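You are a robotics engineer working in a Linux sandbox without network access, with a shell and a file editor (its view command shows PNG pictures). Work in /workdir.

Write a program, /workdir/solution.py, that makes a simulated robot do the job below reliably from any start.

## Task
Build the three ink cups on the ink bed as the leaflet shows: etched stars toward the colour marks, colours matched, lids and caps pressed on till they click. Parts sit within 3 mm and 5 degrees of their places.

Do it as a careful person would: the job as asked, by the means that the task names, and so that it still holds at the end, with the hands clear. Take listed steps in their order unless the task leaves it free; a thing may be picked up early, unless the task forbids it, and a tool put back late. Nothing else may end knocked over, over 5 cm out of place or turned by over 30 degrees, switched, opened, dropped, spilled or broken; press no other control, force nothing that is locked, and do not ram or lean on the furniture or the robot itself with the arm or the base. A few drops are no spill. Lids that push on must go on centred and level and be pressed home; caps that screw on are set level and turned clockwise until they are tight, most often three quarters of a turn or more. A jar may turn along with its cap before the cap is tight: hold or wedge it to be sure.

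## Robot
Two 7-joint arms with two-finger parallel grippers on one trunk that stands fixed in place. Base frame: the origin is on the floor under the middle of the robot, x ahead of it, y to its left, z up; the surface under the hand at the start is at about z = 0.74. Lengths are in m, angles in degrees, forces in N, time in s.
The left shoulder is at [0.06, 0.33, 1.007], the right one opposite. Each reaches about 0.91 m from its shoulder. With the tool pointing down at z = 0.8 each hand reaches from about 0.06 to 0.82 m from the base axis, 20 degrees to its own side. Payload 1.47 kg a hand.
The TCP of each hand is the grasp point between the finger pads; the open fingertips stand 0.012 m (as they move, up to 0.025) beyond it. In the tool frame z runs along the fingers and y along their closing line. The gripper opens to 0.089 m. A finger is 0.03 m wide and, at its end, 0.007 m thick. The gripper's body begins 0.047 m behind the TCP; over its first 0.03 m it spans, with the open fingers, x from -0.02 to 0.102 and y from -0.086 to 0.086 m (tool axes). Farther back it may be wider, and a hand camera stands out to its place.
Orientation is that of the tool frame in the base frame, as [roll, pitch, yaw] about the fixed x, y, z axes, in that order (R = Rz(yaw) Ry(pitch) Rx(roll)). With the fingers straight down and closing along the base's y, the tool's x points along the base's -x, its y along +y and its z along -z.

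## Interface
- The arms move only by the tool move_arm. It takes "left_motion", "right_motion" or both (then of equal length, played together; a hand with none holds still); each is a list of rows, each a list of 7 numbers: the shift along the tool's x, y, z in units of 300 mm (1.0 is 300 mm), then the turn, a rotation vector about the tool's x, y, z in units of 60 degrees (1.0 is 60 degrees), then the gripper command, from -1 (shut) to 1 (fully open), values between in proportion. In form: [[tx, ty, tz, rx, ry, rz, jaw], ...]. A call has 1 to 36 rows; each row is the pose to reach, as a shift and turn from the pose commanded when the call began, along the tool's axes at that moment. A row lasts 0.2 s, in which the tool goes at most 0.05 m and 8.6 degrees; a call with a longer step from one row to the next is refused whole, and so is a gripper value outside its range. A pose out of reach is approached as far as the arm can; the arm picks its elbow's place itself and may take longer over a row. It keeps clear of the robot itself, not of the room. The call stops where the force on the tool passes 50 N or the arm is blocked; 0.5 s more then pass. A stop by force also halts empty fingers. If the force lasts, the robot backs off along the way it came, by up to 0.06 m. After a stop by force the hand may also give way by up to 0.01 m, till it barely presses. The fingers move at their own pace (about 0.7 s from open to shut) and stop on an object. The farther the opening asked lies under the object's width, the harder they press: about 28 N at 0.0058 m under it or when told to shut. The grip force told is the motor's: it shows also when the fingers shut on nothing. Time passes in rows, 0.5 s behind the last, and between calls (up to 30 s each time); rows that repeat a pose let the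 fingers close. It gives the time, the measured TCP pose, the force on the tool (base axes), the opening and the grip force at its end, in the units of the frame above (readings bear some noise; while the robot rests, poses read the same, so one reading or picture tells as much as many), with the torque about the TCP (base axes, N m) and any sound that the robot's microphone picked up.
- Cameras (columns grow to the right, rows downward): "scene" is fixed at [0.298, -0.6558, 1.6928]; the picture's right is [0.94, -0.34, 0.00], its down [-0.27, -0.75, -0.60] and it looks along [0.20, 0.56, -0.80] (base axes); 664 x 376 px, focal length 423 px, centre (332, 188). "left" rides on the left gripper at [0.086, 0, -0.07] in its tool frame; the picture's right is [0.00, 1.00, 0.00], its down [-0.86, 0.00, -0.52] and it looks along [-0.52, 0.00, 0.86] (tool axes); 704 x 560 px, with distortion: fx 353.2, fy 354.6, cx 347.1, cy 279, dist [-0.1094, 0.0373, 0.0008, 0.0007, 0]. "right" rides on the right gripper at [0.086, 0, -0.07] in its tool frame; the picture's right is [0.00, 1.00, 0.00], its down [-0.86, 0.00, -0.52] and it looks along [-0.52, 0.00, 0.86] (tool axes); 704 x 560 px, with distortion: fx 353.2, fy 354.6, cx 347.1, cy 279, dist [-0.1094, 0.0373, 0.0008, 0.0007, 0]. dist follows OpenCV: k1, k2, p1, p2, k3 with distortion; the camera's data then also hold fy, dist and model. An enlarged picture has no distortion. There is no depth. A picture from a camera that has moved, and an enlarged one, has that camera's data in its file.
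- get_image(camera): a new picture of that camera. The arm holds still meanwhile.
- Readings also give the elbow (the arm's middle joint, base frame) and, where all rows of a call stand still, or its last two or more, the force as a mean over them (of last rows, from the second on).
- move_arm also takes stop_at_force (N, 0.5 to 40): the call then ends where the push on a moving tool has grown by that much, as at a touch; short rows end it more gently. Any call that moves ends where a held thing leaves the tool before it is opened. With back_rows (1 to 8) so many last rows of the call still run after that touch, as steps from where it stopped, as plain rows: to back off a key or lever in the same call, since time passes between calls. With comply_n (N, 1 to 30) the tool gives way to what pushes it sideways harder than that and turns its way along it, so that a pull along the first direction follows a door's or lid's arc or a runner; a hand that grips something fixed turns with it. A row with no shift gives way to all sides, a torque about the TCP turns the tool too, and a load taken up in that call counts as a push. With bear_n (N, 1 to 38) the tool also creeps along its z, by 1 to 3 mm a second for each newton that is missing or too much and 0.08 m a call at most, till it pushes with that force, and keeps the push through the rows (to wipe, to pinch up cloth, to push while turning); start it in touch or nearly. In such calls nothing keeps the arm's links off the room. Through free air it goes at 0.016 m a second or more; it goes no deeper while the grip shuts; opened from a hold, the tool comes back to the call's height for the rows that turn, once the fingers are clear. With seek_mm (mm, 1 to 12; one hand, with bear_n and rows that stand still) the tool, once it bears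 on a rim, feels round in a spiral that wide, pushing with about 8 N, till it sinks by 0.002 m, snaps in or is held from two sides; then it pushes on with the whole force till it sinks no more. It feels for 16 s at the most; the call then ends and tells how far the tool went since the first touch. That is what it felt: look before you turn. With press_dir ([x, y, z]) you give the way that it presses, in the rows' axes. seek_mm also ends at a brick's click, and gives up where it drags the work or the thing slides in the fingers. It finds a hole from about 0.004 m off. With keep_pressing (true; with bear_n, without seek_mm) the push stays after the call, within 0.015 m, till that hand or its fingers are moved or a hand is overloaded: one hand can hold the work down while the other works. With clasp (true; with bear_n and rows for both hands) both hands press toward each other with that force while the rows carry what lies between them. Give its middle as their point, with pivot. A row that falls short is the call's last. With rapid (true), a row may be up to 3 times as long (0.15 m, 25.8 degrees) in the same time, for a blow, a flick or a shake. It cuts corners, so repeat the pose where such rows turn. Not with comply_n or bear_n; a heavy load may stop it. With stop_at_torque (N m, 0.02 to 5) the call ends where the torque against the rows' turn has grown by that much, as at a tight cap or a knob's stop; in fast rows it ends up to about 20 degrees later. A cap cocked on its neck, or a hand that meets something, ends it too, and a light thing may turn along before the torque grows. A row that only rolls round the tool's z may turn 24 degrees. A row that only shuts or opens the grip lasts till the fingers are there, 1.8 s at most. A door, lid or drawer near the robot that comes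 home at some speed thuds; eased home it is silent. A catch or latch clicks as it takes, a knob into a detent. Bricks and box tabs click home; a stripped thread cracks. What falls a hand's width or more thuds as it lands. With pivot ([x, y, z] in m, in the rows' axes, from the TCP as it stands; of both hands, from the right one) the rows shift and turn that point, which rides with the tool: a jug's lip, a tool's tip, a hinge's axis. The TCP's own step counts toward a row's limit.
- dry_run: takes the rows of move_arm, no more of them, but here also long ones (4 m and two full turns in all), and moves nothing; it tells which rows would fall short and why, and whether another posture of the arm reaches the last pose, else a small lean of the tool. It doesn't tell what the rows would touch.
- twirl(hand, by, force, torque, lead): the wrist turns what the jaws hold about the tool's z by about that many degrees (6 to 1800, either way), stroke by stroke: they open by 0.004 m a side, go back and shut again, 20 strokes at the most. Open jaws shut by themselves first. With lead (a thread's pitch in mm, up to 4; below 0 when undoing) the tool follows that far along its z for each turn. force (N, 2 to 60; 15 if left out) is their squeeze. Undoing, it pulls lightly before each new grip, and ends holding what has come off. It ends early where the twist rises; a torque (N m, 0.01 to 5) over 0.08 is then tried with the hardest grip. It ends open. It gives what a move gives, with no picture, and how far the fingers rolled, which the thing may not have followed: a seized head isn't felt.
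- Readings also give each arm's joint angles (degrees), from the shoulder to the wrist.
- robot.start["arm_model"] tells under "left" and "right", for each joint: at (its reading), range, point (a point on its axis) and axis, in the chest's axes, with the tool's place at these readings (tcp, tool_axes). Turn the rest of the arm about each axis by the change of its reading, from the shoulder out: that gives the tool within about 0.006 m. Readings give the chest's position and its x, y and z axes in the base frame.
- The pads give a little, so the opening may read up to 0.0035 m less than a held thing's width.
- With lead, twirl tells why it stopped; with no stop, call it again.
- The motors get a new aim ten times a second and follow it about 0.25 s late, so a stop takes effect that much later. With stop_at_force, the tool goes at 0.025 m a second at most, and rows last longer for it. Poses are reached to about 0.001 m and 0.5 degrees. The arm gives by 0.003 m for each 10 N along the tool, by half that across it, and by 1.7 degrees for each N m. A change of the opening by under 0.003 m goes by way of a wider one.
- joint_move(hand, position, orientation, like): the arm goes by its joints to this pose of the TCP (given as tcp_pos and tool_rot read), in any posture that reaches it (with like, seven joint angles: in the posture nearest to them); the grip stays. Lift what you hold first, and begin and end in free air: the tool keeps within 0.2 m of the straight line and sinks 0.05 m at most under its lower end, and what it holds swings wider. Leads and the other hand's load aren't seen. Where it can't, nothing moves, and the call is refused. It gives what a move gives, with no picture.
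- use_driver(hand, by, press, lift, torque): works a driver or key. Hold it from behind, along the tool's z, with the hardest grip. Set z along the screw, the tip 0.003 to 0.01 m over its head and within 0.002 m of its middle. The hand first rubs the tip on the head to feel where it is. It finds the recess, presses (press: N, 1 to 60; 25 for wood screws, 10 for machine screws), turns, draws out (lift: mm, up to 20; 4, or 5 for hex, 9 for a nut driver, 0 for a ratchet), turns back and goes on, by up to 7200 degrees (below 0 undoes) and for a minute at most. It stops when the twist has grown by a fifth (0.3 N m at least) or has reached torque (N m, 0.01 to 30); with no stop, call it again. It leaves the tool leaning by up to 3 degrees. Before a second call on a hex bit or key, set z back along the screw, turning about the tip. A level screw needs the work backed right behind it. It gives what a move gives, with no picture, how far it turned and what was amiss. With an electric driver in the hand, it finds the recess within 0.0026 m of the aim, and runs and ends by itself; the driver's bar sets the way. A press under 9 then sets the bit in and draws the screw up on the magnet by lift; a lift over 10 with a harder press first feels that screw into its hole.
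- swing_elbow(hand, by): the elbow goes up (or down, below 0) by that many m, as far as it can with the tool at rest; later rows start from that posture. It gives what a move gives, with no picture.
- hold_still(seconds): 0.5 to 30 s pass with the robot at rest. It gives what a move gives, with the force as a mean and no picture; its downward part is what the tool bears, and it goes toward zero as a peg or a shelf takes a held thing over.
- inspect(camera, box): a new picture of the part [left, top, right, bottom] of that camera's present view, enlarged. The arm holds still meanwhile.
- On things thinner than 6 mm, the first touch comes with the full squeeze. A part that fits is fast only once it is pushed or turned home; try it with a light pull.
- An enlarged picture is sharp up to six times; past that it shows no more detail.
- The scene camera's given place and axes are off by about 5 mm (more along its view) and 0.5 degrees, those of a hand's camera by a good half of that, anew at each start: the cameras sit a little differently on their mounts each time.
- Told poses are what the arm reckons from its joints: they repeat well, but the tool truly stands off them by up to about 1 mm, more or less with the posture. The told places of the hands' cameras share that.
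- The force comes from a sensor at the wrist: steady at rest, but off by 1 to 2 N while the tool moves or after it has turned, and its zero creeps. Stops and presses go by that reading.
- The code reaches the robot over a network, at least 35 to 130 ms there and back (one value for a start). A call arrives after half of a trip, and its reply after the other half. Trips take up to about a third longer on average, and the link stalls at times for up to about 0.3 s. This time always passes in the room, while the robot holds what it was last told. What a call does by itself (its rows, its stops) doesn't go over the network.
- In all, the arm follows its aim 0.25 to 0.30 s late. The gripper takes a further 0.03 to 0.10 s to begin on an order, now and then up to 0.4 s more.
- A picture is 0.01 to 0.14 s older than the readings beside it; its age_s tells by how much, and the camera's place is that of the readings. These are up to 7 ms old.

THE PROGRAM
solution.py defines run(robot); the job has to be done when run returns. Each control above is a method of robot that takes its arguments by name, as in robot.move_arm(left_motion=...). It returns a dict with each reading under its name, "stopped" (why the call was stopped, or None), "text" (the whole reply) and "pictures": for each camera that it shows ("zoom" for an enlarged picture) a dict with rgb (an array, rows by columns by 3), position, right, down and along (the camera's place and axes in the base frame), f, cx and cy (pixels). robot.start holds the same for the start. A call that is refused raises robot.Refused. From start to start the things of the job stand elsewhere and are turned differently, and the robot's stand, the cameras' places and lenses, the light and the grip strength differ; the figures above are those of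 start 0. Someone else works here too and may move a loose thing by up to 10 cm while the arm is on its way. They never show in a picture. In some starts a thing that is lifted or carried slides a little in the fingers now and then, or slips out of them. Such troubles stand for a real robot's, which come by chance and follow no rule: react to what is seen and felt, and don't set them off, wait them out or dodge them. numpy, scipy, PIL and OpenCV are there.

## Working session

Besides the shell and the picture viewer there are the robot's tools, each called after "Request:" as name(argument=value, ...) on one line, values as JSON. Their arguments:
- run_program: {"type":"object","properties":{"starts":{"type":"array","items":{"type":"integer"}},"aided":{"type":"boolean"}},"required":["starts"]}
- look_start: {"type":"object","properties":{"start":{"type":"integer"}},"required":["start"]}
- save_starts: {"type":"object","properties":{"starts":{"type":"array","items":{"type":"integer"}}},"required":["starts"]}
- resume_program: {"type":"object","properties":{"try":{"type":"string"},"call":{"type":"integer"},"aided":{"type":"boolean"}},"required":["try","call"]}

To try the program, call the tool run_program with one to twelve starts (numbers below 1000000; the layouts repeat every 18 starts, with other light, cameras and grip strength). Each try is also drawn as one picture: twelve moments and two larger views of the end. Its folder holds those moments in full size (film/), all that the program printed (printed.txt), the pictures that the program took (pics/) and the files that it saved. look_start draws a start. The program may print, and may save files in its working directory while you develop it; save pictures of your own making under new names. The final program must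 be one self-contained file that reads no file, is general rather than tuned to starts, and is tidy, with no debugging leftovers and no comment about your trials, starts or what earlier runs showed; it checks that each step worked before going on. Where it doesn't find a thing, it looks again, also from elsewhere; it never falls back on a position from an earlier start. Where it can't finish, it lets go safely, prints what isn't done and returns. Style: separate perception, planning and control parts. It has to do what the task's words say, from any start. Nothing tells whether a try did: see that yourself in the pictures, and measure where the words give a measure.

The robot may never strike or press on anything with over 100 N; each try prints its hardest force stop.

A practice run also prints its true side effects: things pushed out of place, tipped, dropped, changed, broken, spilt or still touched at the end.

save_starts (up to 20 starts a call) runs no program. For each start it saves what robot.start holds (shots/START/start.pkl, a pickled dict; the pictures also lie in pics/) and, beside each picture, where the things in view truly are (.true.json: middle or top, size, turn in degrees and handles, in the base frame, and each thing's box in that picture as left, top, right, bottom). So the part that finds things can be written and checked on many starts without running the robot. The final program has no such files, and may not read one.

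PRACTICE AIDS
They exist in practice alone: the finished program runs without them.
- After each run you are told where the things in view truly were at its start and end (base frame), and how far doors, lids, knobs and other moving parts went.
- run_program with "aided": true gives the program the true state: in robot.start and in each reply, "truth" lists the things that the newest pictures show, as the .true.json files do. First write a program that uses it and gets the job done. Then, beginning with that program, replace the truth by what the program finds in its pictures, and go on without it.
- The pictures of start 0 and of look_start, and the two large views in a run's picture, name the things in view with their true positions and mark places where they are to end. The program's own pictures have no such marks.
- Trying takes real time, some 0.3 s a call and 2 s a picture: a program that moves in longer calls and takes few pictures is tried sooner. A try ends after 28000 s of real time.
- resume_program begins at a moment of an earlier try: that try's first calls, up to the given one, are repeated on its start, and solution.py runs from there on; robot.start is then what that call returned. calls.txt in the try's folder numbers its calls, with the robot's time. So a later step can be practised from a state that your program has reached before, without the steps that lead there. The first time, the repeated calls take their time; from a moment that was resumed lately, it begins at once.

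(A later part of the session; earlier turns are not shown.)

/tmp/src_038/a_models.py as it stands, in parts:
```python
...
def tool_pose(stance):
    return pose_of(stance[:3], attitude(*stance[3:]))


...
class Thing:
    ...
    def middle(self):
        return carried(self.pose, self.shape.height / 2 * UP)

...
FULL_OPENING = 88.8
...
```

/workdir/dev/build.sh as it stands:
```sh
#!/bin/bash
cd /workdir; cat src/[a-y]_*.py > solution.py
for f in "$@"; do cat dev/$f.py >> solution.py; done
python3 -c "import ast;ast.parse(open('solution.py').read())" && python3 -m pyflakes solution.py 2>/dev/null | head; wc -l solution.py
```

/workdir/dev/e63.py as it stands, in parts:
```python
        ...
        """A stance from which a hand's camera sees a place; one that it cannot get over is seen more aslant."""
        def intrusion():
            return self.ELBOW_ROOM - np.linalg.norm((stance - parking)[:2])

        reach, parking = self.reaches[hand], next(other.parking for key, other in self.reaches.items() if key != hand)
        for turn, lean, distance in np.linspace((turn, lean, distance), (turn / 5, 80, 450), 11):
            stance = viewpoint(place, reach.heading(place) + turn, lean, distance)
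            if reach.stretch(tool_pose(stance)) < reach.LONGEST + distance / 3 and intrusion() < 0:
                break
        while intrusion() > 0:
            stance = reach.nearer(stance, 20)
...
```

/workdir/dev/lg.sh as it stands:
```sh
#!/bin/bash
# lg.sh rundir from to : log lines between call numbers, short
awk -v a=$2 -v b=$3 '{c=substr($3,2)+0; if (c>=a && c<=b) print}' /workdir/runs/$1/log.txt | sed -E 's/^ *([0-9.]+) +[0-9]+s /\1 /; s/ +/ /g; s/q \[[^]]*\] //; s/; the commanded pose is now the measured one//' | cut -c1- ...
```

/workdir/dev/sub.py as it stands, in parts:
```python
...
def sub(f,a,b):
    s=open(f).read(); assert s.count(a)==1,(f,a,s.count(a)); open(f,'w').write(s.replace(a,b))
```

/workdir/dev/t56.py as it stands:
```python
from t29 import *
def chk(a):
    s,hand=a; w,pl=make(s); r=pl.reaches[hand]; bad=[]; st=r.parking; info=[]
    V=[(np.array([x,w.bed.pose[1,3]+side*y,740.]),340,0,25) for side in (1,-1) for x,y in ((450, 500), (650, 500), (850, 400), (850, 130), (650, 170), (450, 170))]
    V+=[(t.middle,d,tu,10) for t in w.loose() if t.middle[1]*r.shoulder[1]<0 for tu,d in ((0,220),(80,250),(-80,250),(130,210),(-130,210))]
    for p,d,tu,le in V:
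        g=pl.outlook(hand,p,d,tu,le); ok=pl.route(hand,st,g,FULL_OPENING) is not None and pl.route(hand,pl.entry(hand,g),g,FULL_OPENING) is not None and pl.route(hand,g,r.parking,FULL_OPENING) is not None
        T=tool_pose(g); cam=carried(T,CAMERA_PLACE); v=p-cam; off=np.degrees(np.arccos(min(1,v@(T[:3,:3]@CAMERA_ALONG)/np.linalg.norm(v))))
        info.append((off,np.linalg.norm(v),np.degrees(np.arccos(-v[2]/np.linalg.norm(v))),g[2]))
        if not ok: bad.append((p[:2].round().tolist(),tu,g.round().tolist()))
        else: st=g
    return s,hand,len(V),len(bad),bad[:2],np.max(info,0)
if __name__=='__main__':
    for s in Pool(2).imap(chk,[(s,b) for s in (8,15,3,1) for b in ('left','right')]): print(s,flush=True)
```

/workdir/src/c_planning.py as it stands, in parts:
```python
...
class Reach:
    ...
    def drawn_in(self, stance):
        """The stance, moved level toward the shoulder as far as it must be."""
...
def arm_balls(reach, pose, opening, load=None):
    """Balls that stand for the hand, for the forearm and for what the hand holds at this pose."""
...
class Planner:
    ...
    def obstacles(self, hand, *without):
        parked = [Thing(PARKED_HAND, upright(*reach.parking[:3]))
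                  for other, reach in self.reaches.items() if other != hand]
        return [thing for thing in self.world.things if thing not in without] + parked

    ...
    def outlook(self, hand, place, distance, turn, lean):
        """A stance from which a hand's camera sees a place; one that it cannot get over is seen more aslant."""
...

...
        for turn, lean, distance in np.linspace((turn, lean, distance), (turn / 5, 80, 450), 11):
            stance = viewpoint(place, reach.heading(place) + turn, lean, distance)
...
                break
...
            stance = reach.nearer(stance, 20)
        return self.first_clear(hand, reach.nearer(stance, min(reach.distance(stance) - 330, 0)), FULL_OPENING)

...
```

```bash
cd /workdir/dev; cat > e64.py <<'E'
from sub import *
sub(C,'''        def intrusion():
            return self.ELBOW_ROOM - np.linalg.norm((stance - parking)[:2])

        reach, parking = self.reaches[hand], next(other.parking for key, other in self.reaches.items() if key != hand)
''','''        def crowds_parked_hand():
            balls = arm_balls(reach, tool_pose(reach.drawn_in(stance)), FULL_OPENING)
            return (np.linalg.norm(balls[:, :2] - parked.middle[:2], axis=1) - balls[:, 3]).min() < 190

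        reach, parked = self.reaches[hand], self.obstacles(hand)[-1]
''')
sub(C,'distance / 3 and intrusion() < 0:','distance / 3 and not crowds_parked_hand():')
sub(C,'while intrusion() > 0:','while crowds_parked_hand():')
E
PYTHONPATH=. python3 e64.py; sed -i 's/np.arccos(v@(T\[:3,:3\]@CAMERA_ALONG)\/np.linalg.norm(v))/np.arccos(min(1,v@(T[:3,:3]@CAMERA_ALONG)\/np.linalg.norm(v)))/' t56.py; OMP_NUM_THREADS=1 timeout 560 python3 t56.py; sed -n '/    def outlook/,/    def lookout/p' ../src/c_planning.py
```

```text
(8, 'left', 62, 0, [], array([  18.,  615.,   61., 1002.]))
(8, 'right', 57, 0, [], array([ 18., 531.,  56., 996.]))
(15, 'left', 72, 0, [], array([  22.,  714.,   66., 1002.]))
(15, 'right', 47, 0, [], array([ 19., 532.,  56., 997.]))
(3, 'left', 57, 0, [], array([ 18., 531.,  56., 996.]))
(3, 'right', 62, 0, [], array([ 20., 679.,  64., 999.]))
(1, 'left', 62, 0, [], array([  19.,  662.,   63., 1002.]))
(1, 'right', 57, 0, [], array([ 18., 645.,  63., 999.]))
    def outlook(self, hand, place, distance, turn, lean):
        """A stance from which a hand's camera sees a place; one that it cannot get over is seen more aslant."""
        def crowds_parked_hand():
            balls = arm_balls(reach, tool_pose(reach.drawn_in(stance)), FULL_OPENING)
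            return (np.linalg.norm(balls[:, :2] - parked.middle[:2], axis=1) - balls[:, 3]).min() < 190

        reach, parked = self.reaches[hand], self.obstacles(hand)[-1]
        for turn, lean, distance in np.linspace((turn, lean, distance), (turn / 5, 80, 450), 11):
            stance = viewpoint(place, reach.heading(place) + turn, lean, distance)
            if reach.stretch(tool_pose(stance)) < reach.LONGEST + distance / 3 and not crowds_parked_hand():
                break
        while crowds_parked_hand():
            stance = reach.nearer(stance, 20)
        return self.first_clear(hand, reach.nearer(stance, min(reach.distance(stance) - 330, 0)), FULL_OPENING)

    def lookout(self, hand, stance, opening, load=None):
```

```bash
cd /workdir/dev; ./build.sh hooks blind
```

```text
2483 solution.py
```

Request:
run_program(starts=[134,33,21,127,4], aided=true)

```text
start 134: the program ran to its end; ended at 1028 s after 476 calls; force stops 0; side effects: none; picture: runs/048_start134/film.png
truly, at the start (base frame, m): etched plate middle [0.656, 0.4, 0.745], turned -76.0 degrees; etched plate middle [0.561, 0.24, 0.745], turned 75.0 degrees; etched plate middle [0.491, 0.15, 0.745], turned -95.0 degrees; cup frame middle [0.783, -0.183, 0.75], turned -83.0 degrees; doctor ring middle [0.38, 0.111, 0.746], turned 173.0 degrees; doctor ring middle [0.489, 0.03, 0.746], turned 164.0 degrees; doctor ring middle [0.45, 0.427, 0.746], turned 112.0 degrees; cup barrel middle [0.443, 0.338, 0.761], turned -38.0 degrees; cup barrel middle [0.793, 0.327, 0.761], turned 25.0 degrees; cup barrel middle [0.79, 0.221, 0.761], turned 172.0 degrees; magnet core middle [0.366, -0.387, 0.767], turned -14.0 degrees; magnet core middle [0.551, -0.056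, 0.767], turned -51.0 degrees; magnet core middle [0.539, -0.482, 0.767], turned 47.0 degrees; cup lid middle [0.659, -0.445, 0.755], turned 136.0 degrees; cup lid middle [0.562, -0.363, 0.755], turned 112.0 degrees; cup lid middle [0.399, -0.251, 0.755], turned 112.0 degrees
truly, at the end (base frame, m): etched plate middle [0.65, -0.012, 0.761], turned -90.0 degrees; etched plate middle [0.65, -0.1, 0.761], turned -90.0 degrees; etched plate middle [0.65, -0.187, 0.761], turned -90.0 degrees; cup frame middle [0.673, -0.1, 0.777], turned -90.0 degrees; cup barrel middle [0.67, -0.012, 0.793], turned -73.0 degrees; cup barrel middle [0.671, -0.1, 0.793], turned -15.0 degrees; cup barrel middle [0.67, -0.189, 0.793], turned 144.0 degrees; cup lid middle [0.67, -0.012, 0.824], turned 175.0 degrees; cup lid middle [0.671, -0.1, 0.824], turned 142.0 degrees; cup lid middle [0.67, -0.189, 0.824], turned 109.0 degrees; filler cap middle [0.671, -0.1, 0.841], turned -114.0 degrees; filler cap middle [0.67, -0.189, 0.841], turned 131.0 degrees
[1028 c476] All three ink cups are built.

start 33: the program ran to its end; ended at 398 s after 182 calls; force stops 0; side effects: none; picture: runs/048_start33/film.png
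truly, at the start (base frame, m): etched plate middle [0.47, 0.139, 0.745], turned 170.0 degrees; etched plate middle [0.636, 0.085, 0.745], turned -26.0 degrees; etched plate middle [0.491, -0.053, 0.745], turned -9.0 degrees; cup frame middle [0.78, -0.106, 0.75], turned -99.0 degrees; doctor ring middle [0.535, -0.281, 0.746], turned -170.0 degrees; doctor ring middle [0.879, 0.188, 0.746], turned 167.0 degrees; doctor ring middle [0.771, 0.132, 0.746], turned -3.0 degrees; cup barrel middle [0.638, 0.304, 0.761], turned -90.0 degrees; cup barrel middle [0.736, 0.359, 0.761], turned -49.0 degrees; cup barrel middle [0.744, 0.221, 0.761], turned 24.0 degrees; magnet core middle [0.627, -0.542, 0.767], turned 40.0 degrees; magnet core middle [0.418, -0.317, 0.767], turned -57.0 degrees; magnet core middle [0.505, -0.387, 0.767], turned 1.0 degrees; cup lid middle [0.816, -0.42, 0.755], turned -50.0 degrees; cup lid middle [0.558, -0.727, 0.755], turned 117.0 degrees; cup lid middle [0.414, -0.443, 0.755], turned -168.0 degrees
truly, at the end (base frame, m): etched plate middle [0.65, -0.111, 0.761], turned -90.0 degrees; etched plate middle [0.65, -0.199, 0.761], turned -90.0 degrees; etched plate middle [0.65, -0.288, 0.761], turned -90.0 degrees; cup frame middle [0.676, -0.151, 0.776], turned -88.0 degrees; doctor ring middle [0.535, -0.281, 0.746], turned -170.0 degrees; doctor ring middle [0.879, 0.188, 0.746], turned 167.0 degrees; doctor ring middle [0.771, 0.132, 0.746], turned -3.0 degrees; cup barrel middle [0.638, 0.304, 0.761], turned -90.0 degrees; cup barrel middle [0.736, 0.359, 0.761], turned -49.0 degrees; cup barrel middle [0.744, 0.221, 0.761], turned 24.0 degrees; magnet core middle [0.627, -0.542, 0.767], turned 40.0 degrees; magnet core middle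 [0.418, -0.317, 0.767], turned -57.0 degrees; magnet core middle [0.505, -0.387, 0.767], turned 1.0 degrees; cup lid middle [0.816, -0.42, 0.755], turned -50.0 degrees; cup lid middle [0.558, -0.727, 0.755], turned 117.0 degrees; cup lid middle [0.414, -0.443, 0.755], turned -168.0 degrees
[383 c177] Trying again: the frame sits badly in the fingers.
[383 c177] Stopped: there is no room to set the frame down.
[398 c180] Not done: the frame, the ring of the left cup, the ring of the middle cup, the ring of the right cup, the barrel of the left cup, the barrel of the middle cup, the barrel of the right cup, the core of the left cup, the core of the middle cup, the core of the right cup, the lid of the left cup, the lid of the middle cup, the lid of the right cup, the cap of the left cup, the cap of the middle cup, the cap of the right cup.

start 21: the program ran to its end; ended at 1186 s after 511 calls; force stops 0; side effects: none; picture: runs/048_start21/film.png
truly, at the start (base frame, m): etched plate middle [0.577, 0.529, 0.745], turned 124.0 degrees; etched plate middle [0.481, 0.379, 0.745], turned 67.0 degrees; etched plate middle [0.407, 0.172, 0.745], turned -169.0 degrees; cup frame middle [0.798, 0.103, 0.75], turned -90.0 degrees; doctor ring middle [0.538, 0.197, 0.746], turned 20.0 degrees; doctor ring middle [0.633, 0.385, 0.746], turned 7.0 degrees; doctor ring middle [0.9, 0.456, 0.746], turned 166.0 degrees; cup barrel middle [0.726, 0.575, 0.761], turned 57.0 degrees; cup barrel middle [0.733, 0.378, 0.761], turned -117.0 degrees; cup barrel middle [0.813, 0.315, 0.761], turned -10.0 degrees; magnet core middle [0.632, -0.126, 0.767], turned 119.0 degrees; magnet core middle [0.709, -0.124, 0.767], turned -154.0 degrees; magnet core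 middle [0.737, -0.295, 0.767], turned 8.0 degrees; cup lid middle [0.526, -0.087, 0.755], turned 12.0 degrees; cup lid middle [0.791, -0.113, 0.755], turned 88.0 degrees; cup lid middle [0.521, -0.179, 0.755], turned -21.0 degrees
truly, at the end (base frame, m): etched plate middle [0.65, 0.189, 0.761], turned -90.0 degrees; etched plate middle [0.65, 0.1, 0.761], turned -90.0 degrees; etched plate middle [0.65, 0.012, 0.761], turned -90.0 degrees; cup frame middle [0.672, 0.1, 0.777], turned -90.0 degrees; doctor ring middle [0.67, 0.189, 0.772], turned 79.0 degrees; cup barrel middle [0.67, 0.189, 0.793], turned 8.0 degrees; cup barrel middle [0.67, 0.1, 0.793], turned -147.0 degrees; cup barrel middle [0.67, 0.012, 0.793], turned -35.0 degrees; cup lid middle [0.67, 0.189, 0.824], turned 20.0 degrees; cup lid middle [0.67, 0.1, 0.824], turned 110.0 degrees; cup lid middle [0.67, 0.012, 0.824], turned -15.0 degrees; filler cap middle [0.67, 0.012, 0.841], turned 1.0 degrees; filler cap middle [0.67, 0.1, 0.841], turned -169.0 degrees; filler cap middle [0.67, 0.189, 0.841], turned -177.0 degrees
[1186 c510] All three ink cups are built.

start 127: the program ran to its end; ended at 1132 s after 533 calls; force stops 0; side effects: none; picture: runs/048_start127/film.png
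truly, at the start (base frame, m): etched plate middle [0.417, 0.17, 0.745], turned -126.0 degrees; etched plate middle [0.832, 0.488, 0.745], turned -20.0 degrees; etched plate middle [0.553, 0.031, 0.745], turned -75.0 degrees; cup frame middle [0.833, -0.076, 0.75], turned 72.0 degrees; doctor ring middle [0.688, 0.488, 0.746], turned -35.0 degrees; doctor ring middle [0.741, 0.231, 0.746], turned -78.0 degrees; doctor ring middle [0.539, 0.429, 0.746], turned 174.0 degrees; cup barrel middle [0.833, 0.285, 0.761], turned -124.0 degrees; cup barrel middle [0.744, 0.308, 0.761], turned 20.0 degrees; cup barrel middle [0.853, 0.175, 0.761], turned 9.0 degrees; magnet core middle [0.688, -0.414, 0.767], turned 80.0 degrees; magnet core middle [0.561, -0.065, 0.767], turned -28.0 degrees; magnet core middle [0.471, -0.179, 0.767], turned -64.0 degrees; cup lid middle [0.525, -0.265, 0.755], turned -165.0 degrees; cup lid middle [0.677, -0.288, 0.755], turned 141.0 degrees; cup lid middle [0.689, -0.507, 0.755], turned -105.0 degrees
truly, at the end (base frame, m): etched plate middle [0.7, 0.0, 0.761], turned -90.0 degrees; etched plate middle [0.7, 0.089, 0.761], turned -90.0 degrees; etched plate middle [0.7, -0.087, 0.761], turned -90.0 degrees; cup frame middle [0.723, 0.0, 0.777], turned -90.0 degrees; cup barrel middle [0.72, 0.088, 0.793], turned -144.0 degrees; cup lid middle [0.72, 0.088, 0.824], turned -135.0 degrees; cup lid middle [0.721, 0.0, 0.824], turned 161.0 degrees; cup lid middle [0.721, -0.088, 0.824], turned -71.0 degrees; filler cap middle [0.721, -0.088, 0.841], turned -61.0 degrees; filler cap middle [0.721, 0.0, 0.841], turned -43.0 degrees
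[296 c134] Trying again: the fingers met something over the plate.
[1132 c532] All three ink cups are built.

start 4: the program ran to its end; ended at 1184 s after 568 calls; force stops 0; side effects: none; picture: runs/048_start4/film.png
truly, at the start (base frame, m): etched plate middle [0.604, 0.379, 0.745], turned -84.0 degrees; etched plate middle [0.369, 0.308, 0.745], turned -79.0 degrees; etched plate middle [0.386, 0.15, 0.745], turned -66.0 degrees; cup frame middle [0.785, -0.166, 0.75], turned -86.0 degrees; doctor ring middle [0.594, 0.124, 0.746], turned 6.0 degrees; doctor ring middle [0.608, 0.261, 0.746], turned -150.0 degrees; doctor ring middle [0.842, 0.286, 0.746], turned -180.0 degrees; cup barrel middle [0.522, -0.053, 0.761], turned 174.0 degrees; cup barrel middle [0.829, 0.424, 0.761], turned 156.0 degrees; cup barrel middle [0.861, 0.155, 0.761], turned -149.0 degrees; magnet core middle [0.559, -0.227, 0.767], turned -8.0 degrees; magnet core middle [0.456, -0.342, 0.767], turned -10.0 degrees; magnet core middle [0.429, -0.557, 0.767], turned -112.0 degrees; cup lid middle [0.551, -0.393, 0.755], turned -86.0 degrees; cup lid middle [0.478, -0.138, 0.755], turned -91.0 degrees; cup lid middle [0.727, -0.471, 0.755], turned 166.0 degrees
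truly, at the end (base frame, m): etched plate middle [0.65, -0.187, 0.761], turned -90.0 degrees; etched plate middle [0.65, -0.012, 0.761], turned -90.0 degrees; etched plate middle [0.65, -0.1, 0.761], turned -90.0 degrees; cup frame middle [0.673, -0.099, 0.777], turned -90.0 degrees; doctor ring middle [0.669, -0.099, 0.772], turned -159.0 degrees; doctor ring middle [0.67, -0.011, 0.772], turned -176.0 degrees; cup barrel middle [0.671, -0.011, 0.793], turned 178.0 degrees; cup barrel middle [0.67, -0.099, 0.793], turned 112.0 degrees; cup lid middle [0.671, -0.011, 0.824], turned -38.0 degrees; cup lid middle [0.67, -0.099, 0.824], turned -77.0 degrees; cup lid middle [0.67, -0.188, 0.824], turned -163.0 degrees; filler cap middle [0.671, -0.011, 0.841], turned -29.0 degrees; filler cap middle [0.67, -0.099, 0.841], turned -73.0 degrees; filler cap middle [0.67, -0.188, 0.841], turned 108.0 degrees
[339 c147] Trying again: the plate does not look seated.
[425 c187] Trying again: the hand was stopped on its way.
[713 c332] Trying again: the core slipped out of the fingers.
[1184 c567] All three ink cups are built.
```

```bash
cd /workdir/dev; ./lg.sh 048_start33 168 182 260; echo; ./lg.sh 048_start4 183 190 260
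```

```text
366.3 c168 l 1 [ 646.3 -111.1 783.1 -0.1 8.9 -0.7] dev [-0.1 0.1 -0.2] w67.7 F [0. 0.2 0.3] e1095 dt1.5 
367.7 c169 l 4 [ 645.8 -110.9 868.2 -0.1 9. -0.7] dev [-0.5 0.2 0.1] w67.7 F [ 0. -0.1 0.2] e1120 dt1.4 
367.7 c170 picture 53
367.7 c170 seen plate [ 650.2 -110.9 755.4] 0.90 0.0 [-0.5 0.9]
367.7 c170 SITS plate True [-0.5 1. -0.1 0.5 0.2 -0. ] score 0.90 2.0
367.7 c170 PLAN 0.2s
367.7 c170 take frame [ 780.5 -105.6 739.4] left cost 20.4 pick [809.6 -37. 773.7 -99. 40. 36. ] put [ 706.5 -126.6 805.8 -90. 40. -0. ] the frame slant 0 -> 0 w5
372.6 c171 l 19 [729.2 2.9 859. -98.8 40.2 -0.2] dev [0. 0.6 0.3] w16.3 F [-0.1 0. 0.5] e1067 dt4.9 
372.6 c172 picture 54
372.6 c172 seen frame [ 780.5 -105.6 739.4] 0.89 0.0 [ 0.1 -0.3]
375.0 c173 l 8 [809.9 -37.8 800.3 -98.8 40.3 36.2] dev [ 0.2 -0.4 0.4] w16.3 F [0. 1. 0.9] e1022 dt2.4 
378.0 c174 l 10 {'stop_at_force': 4.0} [810. -37.7 774.1 -98.8 40.3 36.2] dev [ 0.3 -0.3 3.5] w16.3 F [0.2 0.1 0.7] e1003 dt3.0 STOP 
379.0 c175 l 1 [810. -37.5 775.3 -98.6 40.3 36. ] dev [ 0.3 -0.1 1.2] w9.5 F [ 0.9 -0.6 2.5] e1003 dt1.0 
382.6 c176 l 11 [705.9 -76.6 850.7 -90.4 40.1 0.2] dev [-0.6 -0.4 -0.1] w6.5 F [ 0.7 -0.7 -1.9] e1100 dt3.6 
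382.6 c177 picture 55
382.6 c177 held frame False 0.10 [ 0.1 0.1 1.8 -0.1 1. 0.2]
382.6 c177 held frame False 0.17 [36.4 -0.1 3.1 0.1 -0.1 -0.2]
382.6 c177 held frame False 0.10 [ 5.3 0. 4.1 -0. -62.5 -0.1]
382.6 c177 held frame True 0.48 [-23.8 0.1 -8.8 0.2 85.8 -0.1]
382.6 c177 seat [ 0.1 -0.2 -0. -0. -0. 0.1]
382.6 c177 PRINT Trying again: the frame sits badly in the fingers.
382.6 c177 PRINT Stopped: there is no room to set the frame down.
391.4 c178 l 34 {'stop_at_force': 4.0} [706.9 -76. 811.4 -90.2 40.2 0.2] dev [ 0.4 -0.9 61. ] w5.3 F [ 0.3 -0.1 -0.3] e1081 dt8.8 STOP 
392.5 c179 l 1 [706.1 -75.4 811.7 -90.2 40.1 0.2] dev [-0.2 0.5 0.3] w16.8 F [-0.1 -0.1 0. ] e1083 dt1.1 
398.2 c180 l 25 [348.8 429. 999.9 0.2 10.1 0. ] dev [-1.1 0.1 -0.1] w16.8 F [-0.3 -0.4 -0.3] e1254 dt5.7 
398.2 c180 PRINT Not done: the frame, the ring of the left cup, the ring of the middle cup, the ring of the right cup, the barrel of the left cup, the barrel of the middle cup, the barrel of the right cup, the core of the left cup, the core of the middle cup, 
398.2 c180 END

417.2 c183 l 10 {'stop_at_force': 4.0} [798.6 -97. 774.1 -85.8 29.9 36.3] dev [0.5 0.5 3.7] w16.8 F [0.2 0.2 1.3] e1021 dt3.0 STOP 
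418.2 c184 l 1 [798.5 -97. 774.3 -85.5 30.1 36.1] dev [0.4 0.5 0.2] w10.0 F [ 1.2 -0.4 1.9] e1021 dt1.0 
422.2 c185 l 13 [706.3 1.8 850.4 -90.3 29.9 0.2] dev [-0.2 -0.8 -0.4] w4.8 F [-0.2 -0.1 -1.4] e1143 dt4.0 err [ 1.5 -0.5 15.9] tilt 11
422.2 c186 picture 53
422.2 c186 held frame True 0.86 [ 0.1 0.3 6.3 0. -10.4 0. ]
422.2 c186 seat [ 0.3 0.1 -0. 0. -0. 0. ]
422.2 c186 insert [707. -25.1 809.4 -89.9 40.4 -0.1]
424.6 c187 l 7 [714. -11.6 838.1 -89.1 39.4 0.2] dev [ 7. 13.5 2.7] w5.2 F [ 1.5 14.2 2.4] e1129 dt2.4 err [4.4 2.3 7.1] tilt 8
424.6 c187 PRINT Trying again: the hand was stopped on its way.
430.6 c188 l 18 [429. 164.4 808. -90.8 41.4 -0.6] dev [ -4.9 -10.3 -4.4] w5.2 F [ 0.4 0. -1.2] e1291 dt6.0 err [ 2.6 -2.3 9.1] tilt 6
431.6 c189 l 2 [433.9 174.3 812.7 -89.9 40.3 0.2] dev [ 0. -0.4 0.3] w4.8 F [ 0.1 0. -1. ] e1293 dt1.0 err [ 2.6 -1.7 8.9] tilt 8
431.6 c190 picture 54
431.6 c190 held frame True 0.44 [ 0.9 -0.4 2.6 -0. -8.7 -0.3]
```

```bash
cd /workdir; ls; wc src/*.py; grep -n "def \|^class " src/b_perception.py src/c_planning.py src/d_control.py
```

```text
dev
pics
runs
shots
solution.py
src
start0
   483   2601  20045 src/a_models.py
   763   4931  40409 src/b_perception.py
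   607   4020  32327 src/c_planning.py
   543   2694  25878 src/d_control.py
  2396  14246 118659 total
src/b_perception.py:13:def undistortion(lens, size, margin):
src/b_perception.py:21:def camera_pose(picture):
src/b_perception.py:26:def edge_field(image):
src/b_perception.py:35:def doubled(normals):
src/b_perception.py:39:def sampled(image, pixels, interpolation=cv2.INTER_LINEAR):
src/b_perception.py:44:class Eye:
src/b_perception.py:47:    def __init__(self, mount):
src/b_perception.py:57:    def is_blind(self):
src/b_perception.py:61:    def adjust(self, pictures):
src/b_perception.py:75:class Sight:
src/b_perception.py:78:    def __init__(self, picture, eye, opening=None):
src/b_perception.py:96:    def tool(self):
src/b_perception.py:100:    def camera(self):
src/b_perception.py:103:    def project(self, points):
src/b_perception.py:109:    def hull(self, points):
src/b_perception.py:112:    def shows(self, points):
src/b_perception.py:116:    def is_open_to(self, points, others):
src/b_perception.py:134:    def chroma(self, points):
src/b_perception.py:139:    def from_above(self, z, corner, size, cell):
src/b_perception.py:150:def chroma_of(rgb):
src/b_perception.py:158:def colour_name(chroma):
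src/b_perception.py:163:class Trace:
src/b_perception.py:166:    def __init__(self, sight, thing, others=()):
src/b_perception.py:178:    def rebase(self, pose):
src/b_perception.py:183:    def lay(self, pose):
src/b_perception.py:191:    def overlap(self, pose, shifts):
src/b_perception.py:201:    def match(self, pose, reach):
src/b_perception.py:218:    def evidence(self, pose, frame, reach):
src/b_perception.py:228:def traces_of(thing, sights, others=(), share=0.24):
src/b_perception.py:234:def slide(thing, traces, shifts, turns=(np.eye(4),), reluctance=2.0):
src/b_perception.py:244:def refine(thing, traces, frame, freedom, reaches=(1.5, 1.0, 0.6, 0.4, 0.4)):
src/b_perception.py:254:def grid(span, step, first=(1, 0, 0), second=(0, 1, 0)):
src/b_perception.py:259:def locate(thing, sights, others=(), span=5.0, swing=4.0, share=0.24, rise=0.01):
src/b_perception.py:271:def settle(thing, sights, others=(), tilts=()):
src/b_perception.py:285:def bears_out(seen, thing):
src/b_perception.py:290:def skin_tone(thing, sights, points=None):
src/b_perception.py:303:def looks_right(thing, sights):
src/b_perception.py:313:def mark_colours(bed, sights):
src/b_perception.py:318:class Mosaic:
src/b_perception.py:322:    def __init__(self, sights, cell):
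src/b_perception.py:327:    def mean(self, z, feature, depth):
src/b_perception.py:341:def table_coloured(image, eye):
src/b_perception.py:347:def find_table(sights, z):
src/b_perception.py:356:def guesses(shape, sights, z, count, table=None):
src/b_perception.py:384:def candidates(shape, sights, z, count, table=None, others=()):
src/b_perception.py:399:def take_stock(wanted, sights, table, known):
src/b_perception.py:414:def unexplained(sight, things):
src/b_perception.py:427:def blurred(sight):
src/b_perception.py:433:class Relief:
src/b_perception.py:437:    def __init__(self, table, things):
src/b_perception.py:448:    def cells(self, points):
src/b_perception.py:451:    def landings(self, points, shifts):
src/b_perception.py:460:def attitudes(thing, askew):
src/b_perception.py:476:class Hunt:
src/b_perception.py:480:    def __init__(self, thing, sights, table, others, unseen, bar):
src/b_perception.py:488:    def relief(self):
src/b_perception.py:491:    def leads(self, place, askew):
src/b_perception.py:508:    def verdict(self, pose, sights):
src/b_perception.py:524:    def is_possible(self, thing):
src/b_perception.py:537:    def verdicts(self, places, askew):
src/b_perception.py:548:    def best(self, places, seats):
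src/b_perception.py:559:def fit_held(thing, sight, swung, span, swing):
src/b_perception.py:577:def held_pose(thing, sight):
src/b_perception.py:587:def twist_change(source, target):
src/b_perception.py:595:class Touch:
src/b_perception.py:602:    def height(self):
src/b_perception.py:606:def calibrate(bed, sights, touches=(), reaches=(3, 2, 1.5, 1, 0.7, 0.5, 0.4, 0.4)):
src/b_perception.py:639:def find_bed(sights):
src/b_perception.py:648:class World:
src/b_perception.py:651:    def __init__(self, bed, sights):
src/b_perception.py:659:    def seat_of(self, step):
src/b_perception.py:662:    def add_to_work(self, part, step):
src/b_perception.py:666:    def loose(self):
src/b_perception.py:669:    def lost(self):
src/b_perception.py:673:    def parts_for(self, step):
src/b_perception.py:677:    def wanting(self):
src/b_perception.py:682:    def restock(self, sights):
src/b_perception.py:686:    def others(self, thing):
src/b_perception.py:689:    def sighting(self, thing, sights, span=4.0, swing=3.0, load=(), share=0.24):
src/b_perception.py:694:    def seat_shown(self, step, sight, part):
src/b_perception.py:712:    def drift(self, thing, sight, load):
src/b_perception.py:719:    def review(self, sights):
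src/b_perception.py:726:    def is_reversed(self, cap, sight):
src/b_perception.py:728:        def merit(pose):
src/b_perception.py:735:    def open_seats(self, shape):
src/b_perception.py:742:    def find(self, thing, sights, places, bar=CLEAR):
src/b_perception.py:761:    def is_astray(self, thing):
src/c_planning.py:10:def lattice(corners, spacing):
src/c_planning.py:20:def hand_balls(opening):
src/c_planning.py:26:def outermost_balls(width):
src/c_planning.py:33:class Grip:
src/c_planning.py:42:    def opening(self):
src/c_planning.py:45:    def is_shut_on_it(self, opening):
src/c_planning.py:49:def pinch(place, width, azimuth, lean):
src/c_planning.py:58:def rib_grips():
src/c_planning.py:72:def grips_of(shape):
src/c_planning.py:87:def all_grips_of(shape):
src/c_planning.py:106:class Reach:
src/c_planning.py:112:    def __init__(self, shoulder):
src/c_planning.py:116:    def wrist(self, poses):
src/c_planning.py:123:    def stretch(self, poses):
src/c_planning.py:126:    def heading(self, places):
src/c_planning.py:130:    def distance(self, place):
src/c_planning.py:133:    def cost(self, poses):
src/c_planning.py:142:    def stance(self, pose):
src/c_planning.py:145:    def nearer(self, stance, by):
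src/c_planning.py:149:    def eased(self, stance):
src/c_planning.py:154:    def drawn_in(self, stance):
src/c_planning.py:164:def arm_balls(reach, pose, opening, load=None):
src/c_planning.py:175:def clearances(balls, things, table):
src/c_planning.py:191:def spins_of(shape, pose):
src/c_planning.py:196:class Site:
src/c_planning.py:204:    def __init__(self, planner, thing, poses, grips, taking=False, steep=np.inf, drop=0.0, costs=0.0, coming=(),
src/c_planning.py:224:    def stand(self, hand, index):
src/c_planning.py:238:    def least_cost(self):
src/c_planning.py:246:class InHand:
src/c_planning.py:249:    def __init__(self, hand, thing, grip):
src/c_planning.py:253:    def stand(self, hand, index):
src/c_planning.py:257:def ranked(bounds):
src/c_planning.py:262:class Carry:
src/c_planning.py:273:    def goal(self):
src/c_planning.py:279:class Pull:
src/c_planning.py:288:class Planner:
src/c_planning.py:294:    def __init__(self, reaches, world, blind=()):
src/c_planning.py:301:    def obstacles(self, hand, *without):
src/c_planning.py:306:    def crowding(self, hand, pose, grip, others):
src/c_planning.py:314:    def can_stand(self, hand, stance, opening, thing=None):
src/c_planning.py:319:    def spare_room(self, hand, stance, opening, load=None):
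src/c_planning.py:325:    def free_spots(self, thing, apart=25):
src/c_planning.py:340:    def site(self, thing, pose, **options):
src/c_planning.py:343:    def seat_site(self, part, seat):
src/c_planning.py:346:    def can_take(self, part):
src/c_planning.py:351:    def bounds(source, target):
src/c_planning.py:356:    def carry(self, source, target, limit=np.inf):
src/c_planning.py:367:    def carry_by_stop(self, source, target, limit=np.inf, coming=()):
src/c_planning.py:384:    def fitting(self, step, parts):
src/c_planning.py:397:    def making_way(self, stages):
src/c_planning.py:412:    def landing(self, source, spot, tilt):
src/c_planning.py:425:    def ways_down(self, source, tilt):
src/c_planning.py:427:        def remoteness(spot):
src/c_planning.py:438:    def righting(self, thing, pose, stops):
src/c_planning.py:451:    def tidying(self, things):
src/c_planning.py:456:    def way_out(self, hand, thing, grip):
src/c_planning.py:461:    def huddle(self, parts):
src/c_planning.py:467:    def next_step(self, stage):
src/c_planning.py:473:    def next_carry(self, stages):
src/c_planning.py:486:    def pulls_by(self, hand, plate, place):
src/c_planning.py:500:    def next_pull(self):
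src/c_planning.py:510:    def outlook(self, hand, place, distance, turn, lean):
src/c_planning.py:512:        def crowds_parked_hand():
src/c_planning.py:525:    def lookout(self, hand, stance, opening, load=None):
src/c_planning.py:532:    def first_clear(self, hand, stance, opening, load=None):
src/c_planning.py:542:    def entry(self, hand, goal):
src/c_planning.py:547:    def ways(self, hand, start, goal):
src/c_planning.py:558:    def route(self, hand, start, goal, opening, load=None):
src/c_planning.py:578:def between(stances, length, angle):
src/c_planning.py:588:def stance_to_hold(load, pose, like):
src/c_planning.py:597:def approach_to(pick, thing, grip):
src/c_planning.py:605:def viewpoint(point, azimuth, lean, distance):
src/d_control.py:7:class Trouble(Exception):
src/d_control.py:11:class Cramped(Trouble):
src/d_control.py:15:class Stuck(Exception):
src/d_control.py:19:class Arm:
src/d_control.py:22:    def __init__(self, robot, hand):
src/d_control.py:37:    def note(self, reply):
src/d_control.py:43:    def error(self, stance):
src/d_control.py:47:    def stance(self):
src/d_control.py:51:    def pose(self):
src/d_control.py:55:    def held(self):
src/d_control.py:60:    def is_wound_up(self):
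src/d_control.py:64:    def send(self, path, **options):
src/d_control.py:84:    def move(self, stances):
src/d_control.py:103:    def swing(self, stance):
src/d_control.py:119:    def feel(self, stance, force=4.0):
src/d_control.py:128:    def press(self, force, path, **options):
src/d_control.py:131:    def bear(self, force, seek=None):
src/d_control.py:135:    def wipe(self, force, way):
src/d_control.py:140:    def grip(self, opening):
src/d_control.py:144:    def release(self, opening):
src/d_control.py:150:    def picture(self):
src/d_control.py:153:    def look(self):
src/d_control.py:159:class Builder:
src/d_control.py:164:    def __init__(self, robot):
src/d_control.py:173:    def go(self, arm, stance, opening=None):
src/d_control.py:184:    def travel(self, arm, stance, opening):
src/d_control.py:192:    def park(self):
src/d_control.py:204:    def ease(self):
src/d_control.py:211:    def view(self, place, distance, turn, lean):
src/d_control.py:218:    def borrowed_look(self, arm, thing):
src/d_control.py:225:    def tour(arm, stances):
src/d_control.py:235:    def touch_bed(self, arm):
src/d_control.py:250:    def survey(self):
src/d_control.py:252:        def overhead(x, y):
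src/d_control.py:255:        def sights_from(arm, stances):
src/d_control.py:286:    def map_out(self, bed, sights, angled, touches):
src/d_control.py:292:    def look_everywhere(self):
src/d_control.py:304:    def search_near(self, thing, turns, distance, bar=CLEAR):
src/d_control.py:312:    def search(self, thing):
src/d_control.py:332:    def come_over(self, arm, thing, stance, opening):
src/d_control.py:353:    def draw_nearer(self, pull):
src/d_control.py:364:    def take(self, carry):
src/d_control.py:385:    def look_with_load(self, arm, stance):
src/d_control.py:392:    def set_down(self, arm, carry):
src/d_control.py:405:    def insert(self, arm, step, put, leeway):
src/d_control.py:407:        def height():
src/d_control.py:410:        def is_home():
src/d_control.py:430:    def centre(self, arm, lid):
src/d_control.py:439:    def fit(self, arm, carry):
src/d_control.py:467:    def empty_hand(self):
src/d_control.py:481:    def advance(self, stages):
src/d_control.py:505:    def build(self):
src/d_control.py:519:    def withdraw(self):
src/d_control.py:531:    def undone(self):
src/d_control.py:535:def run(robot):
```

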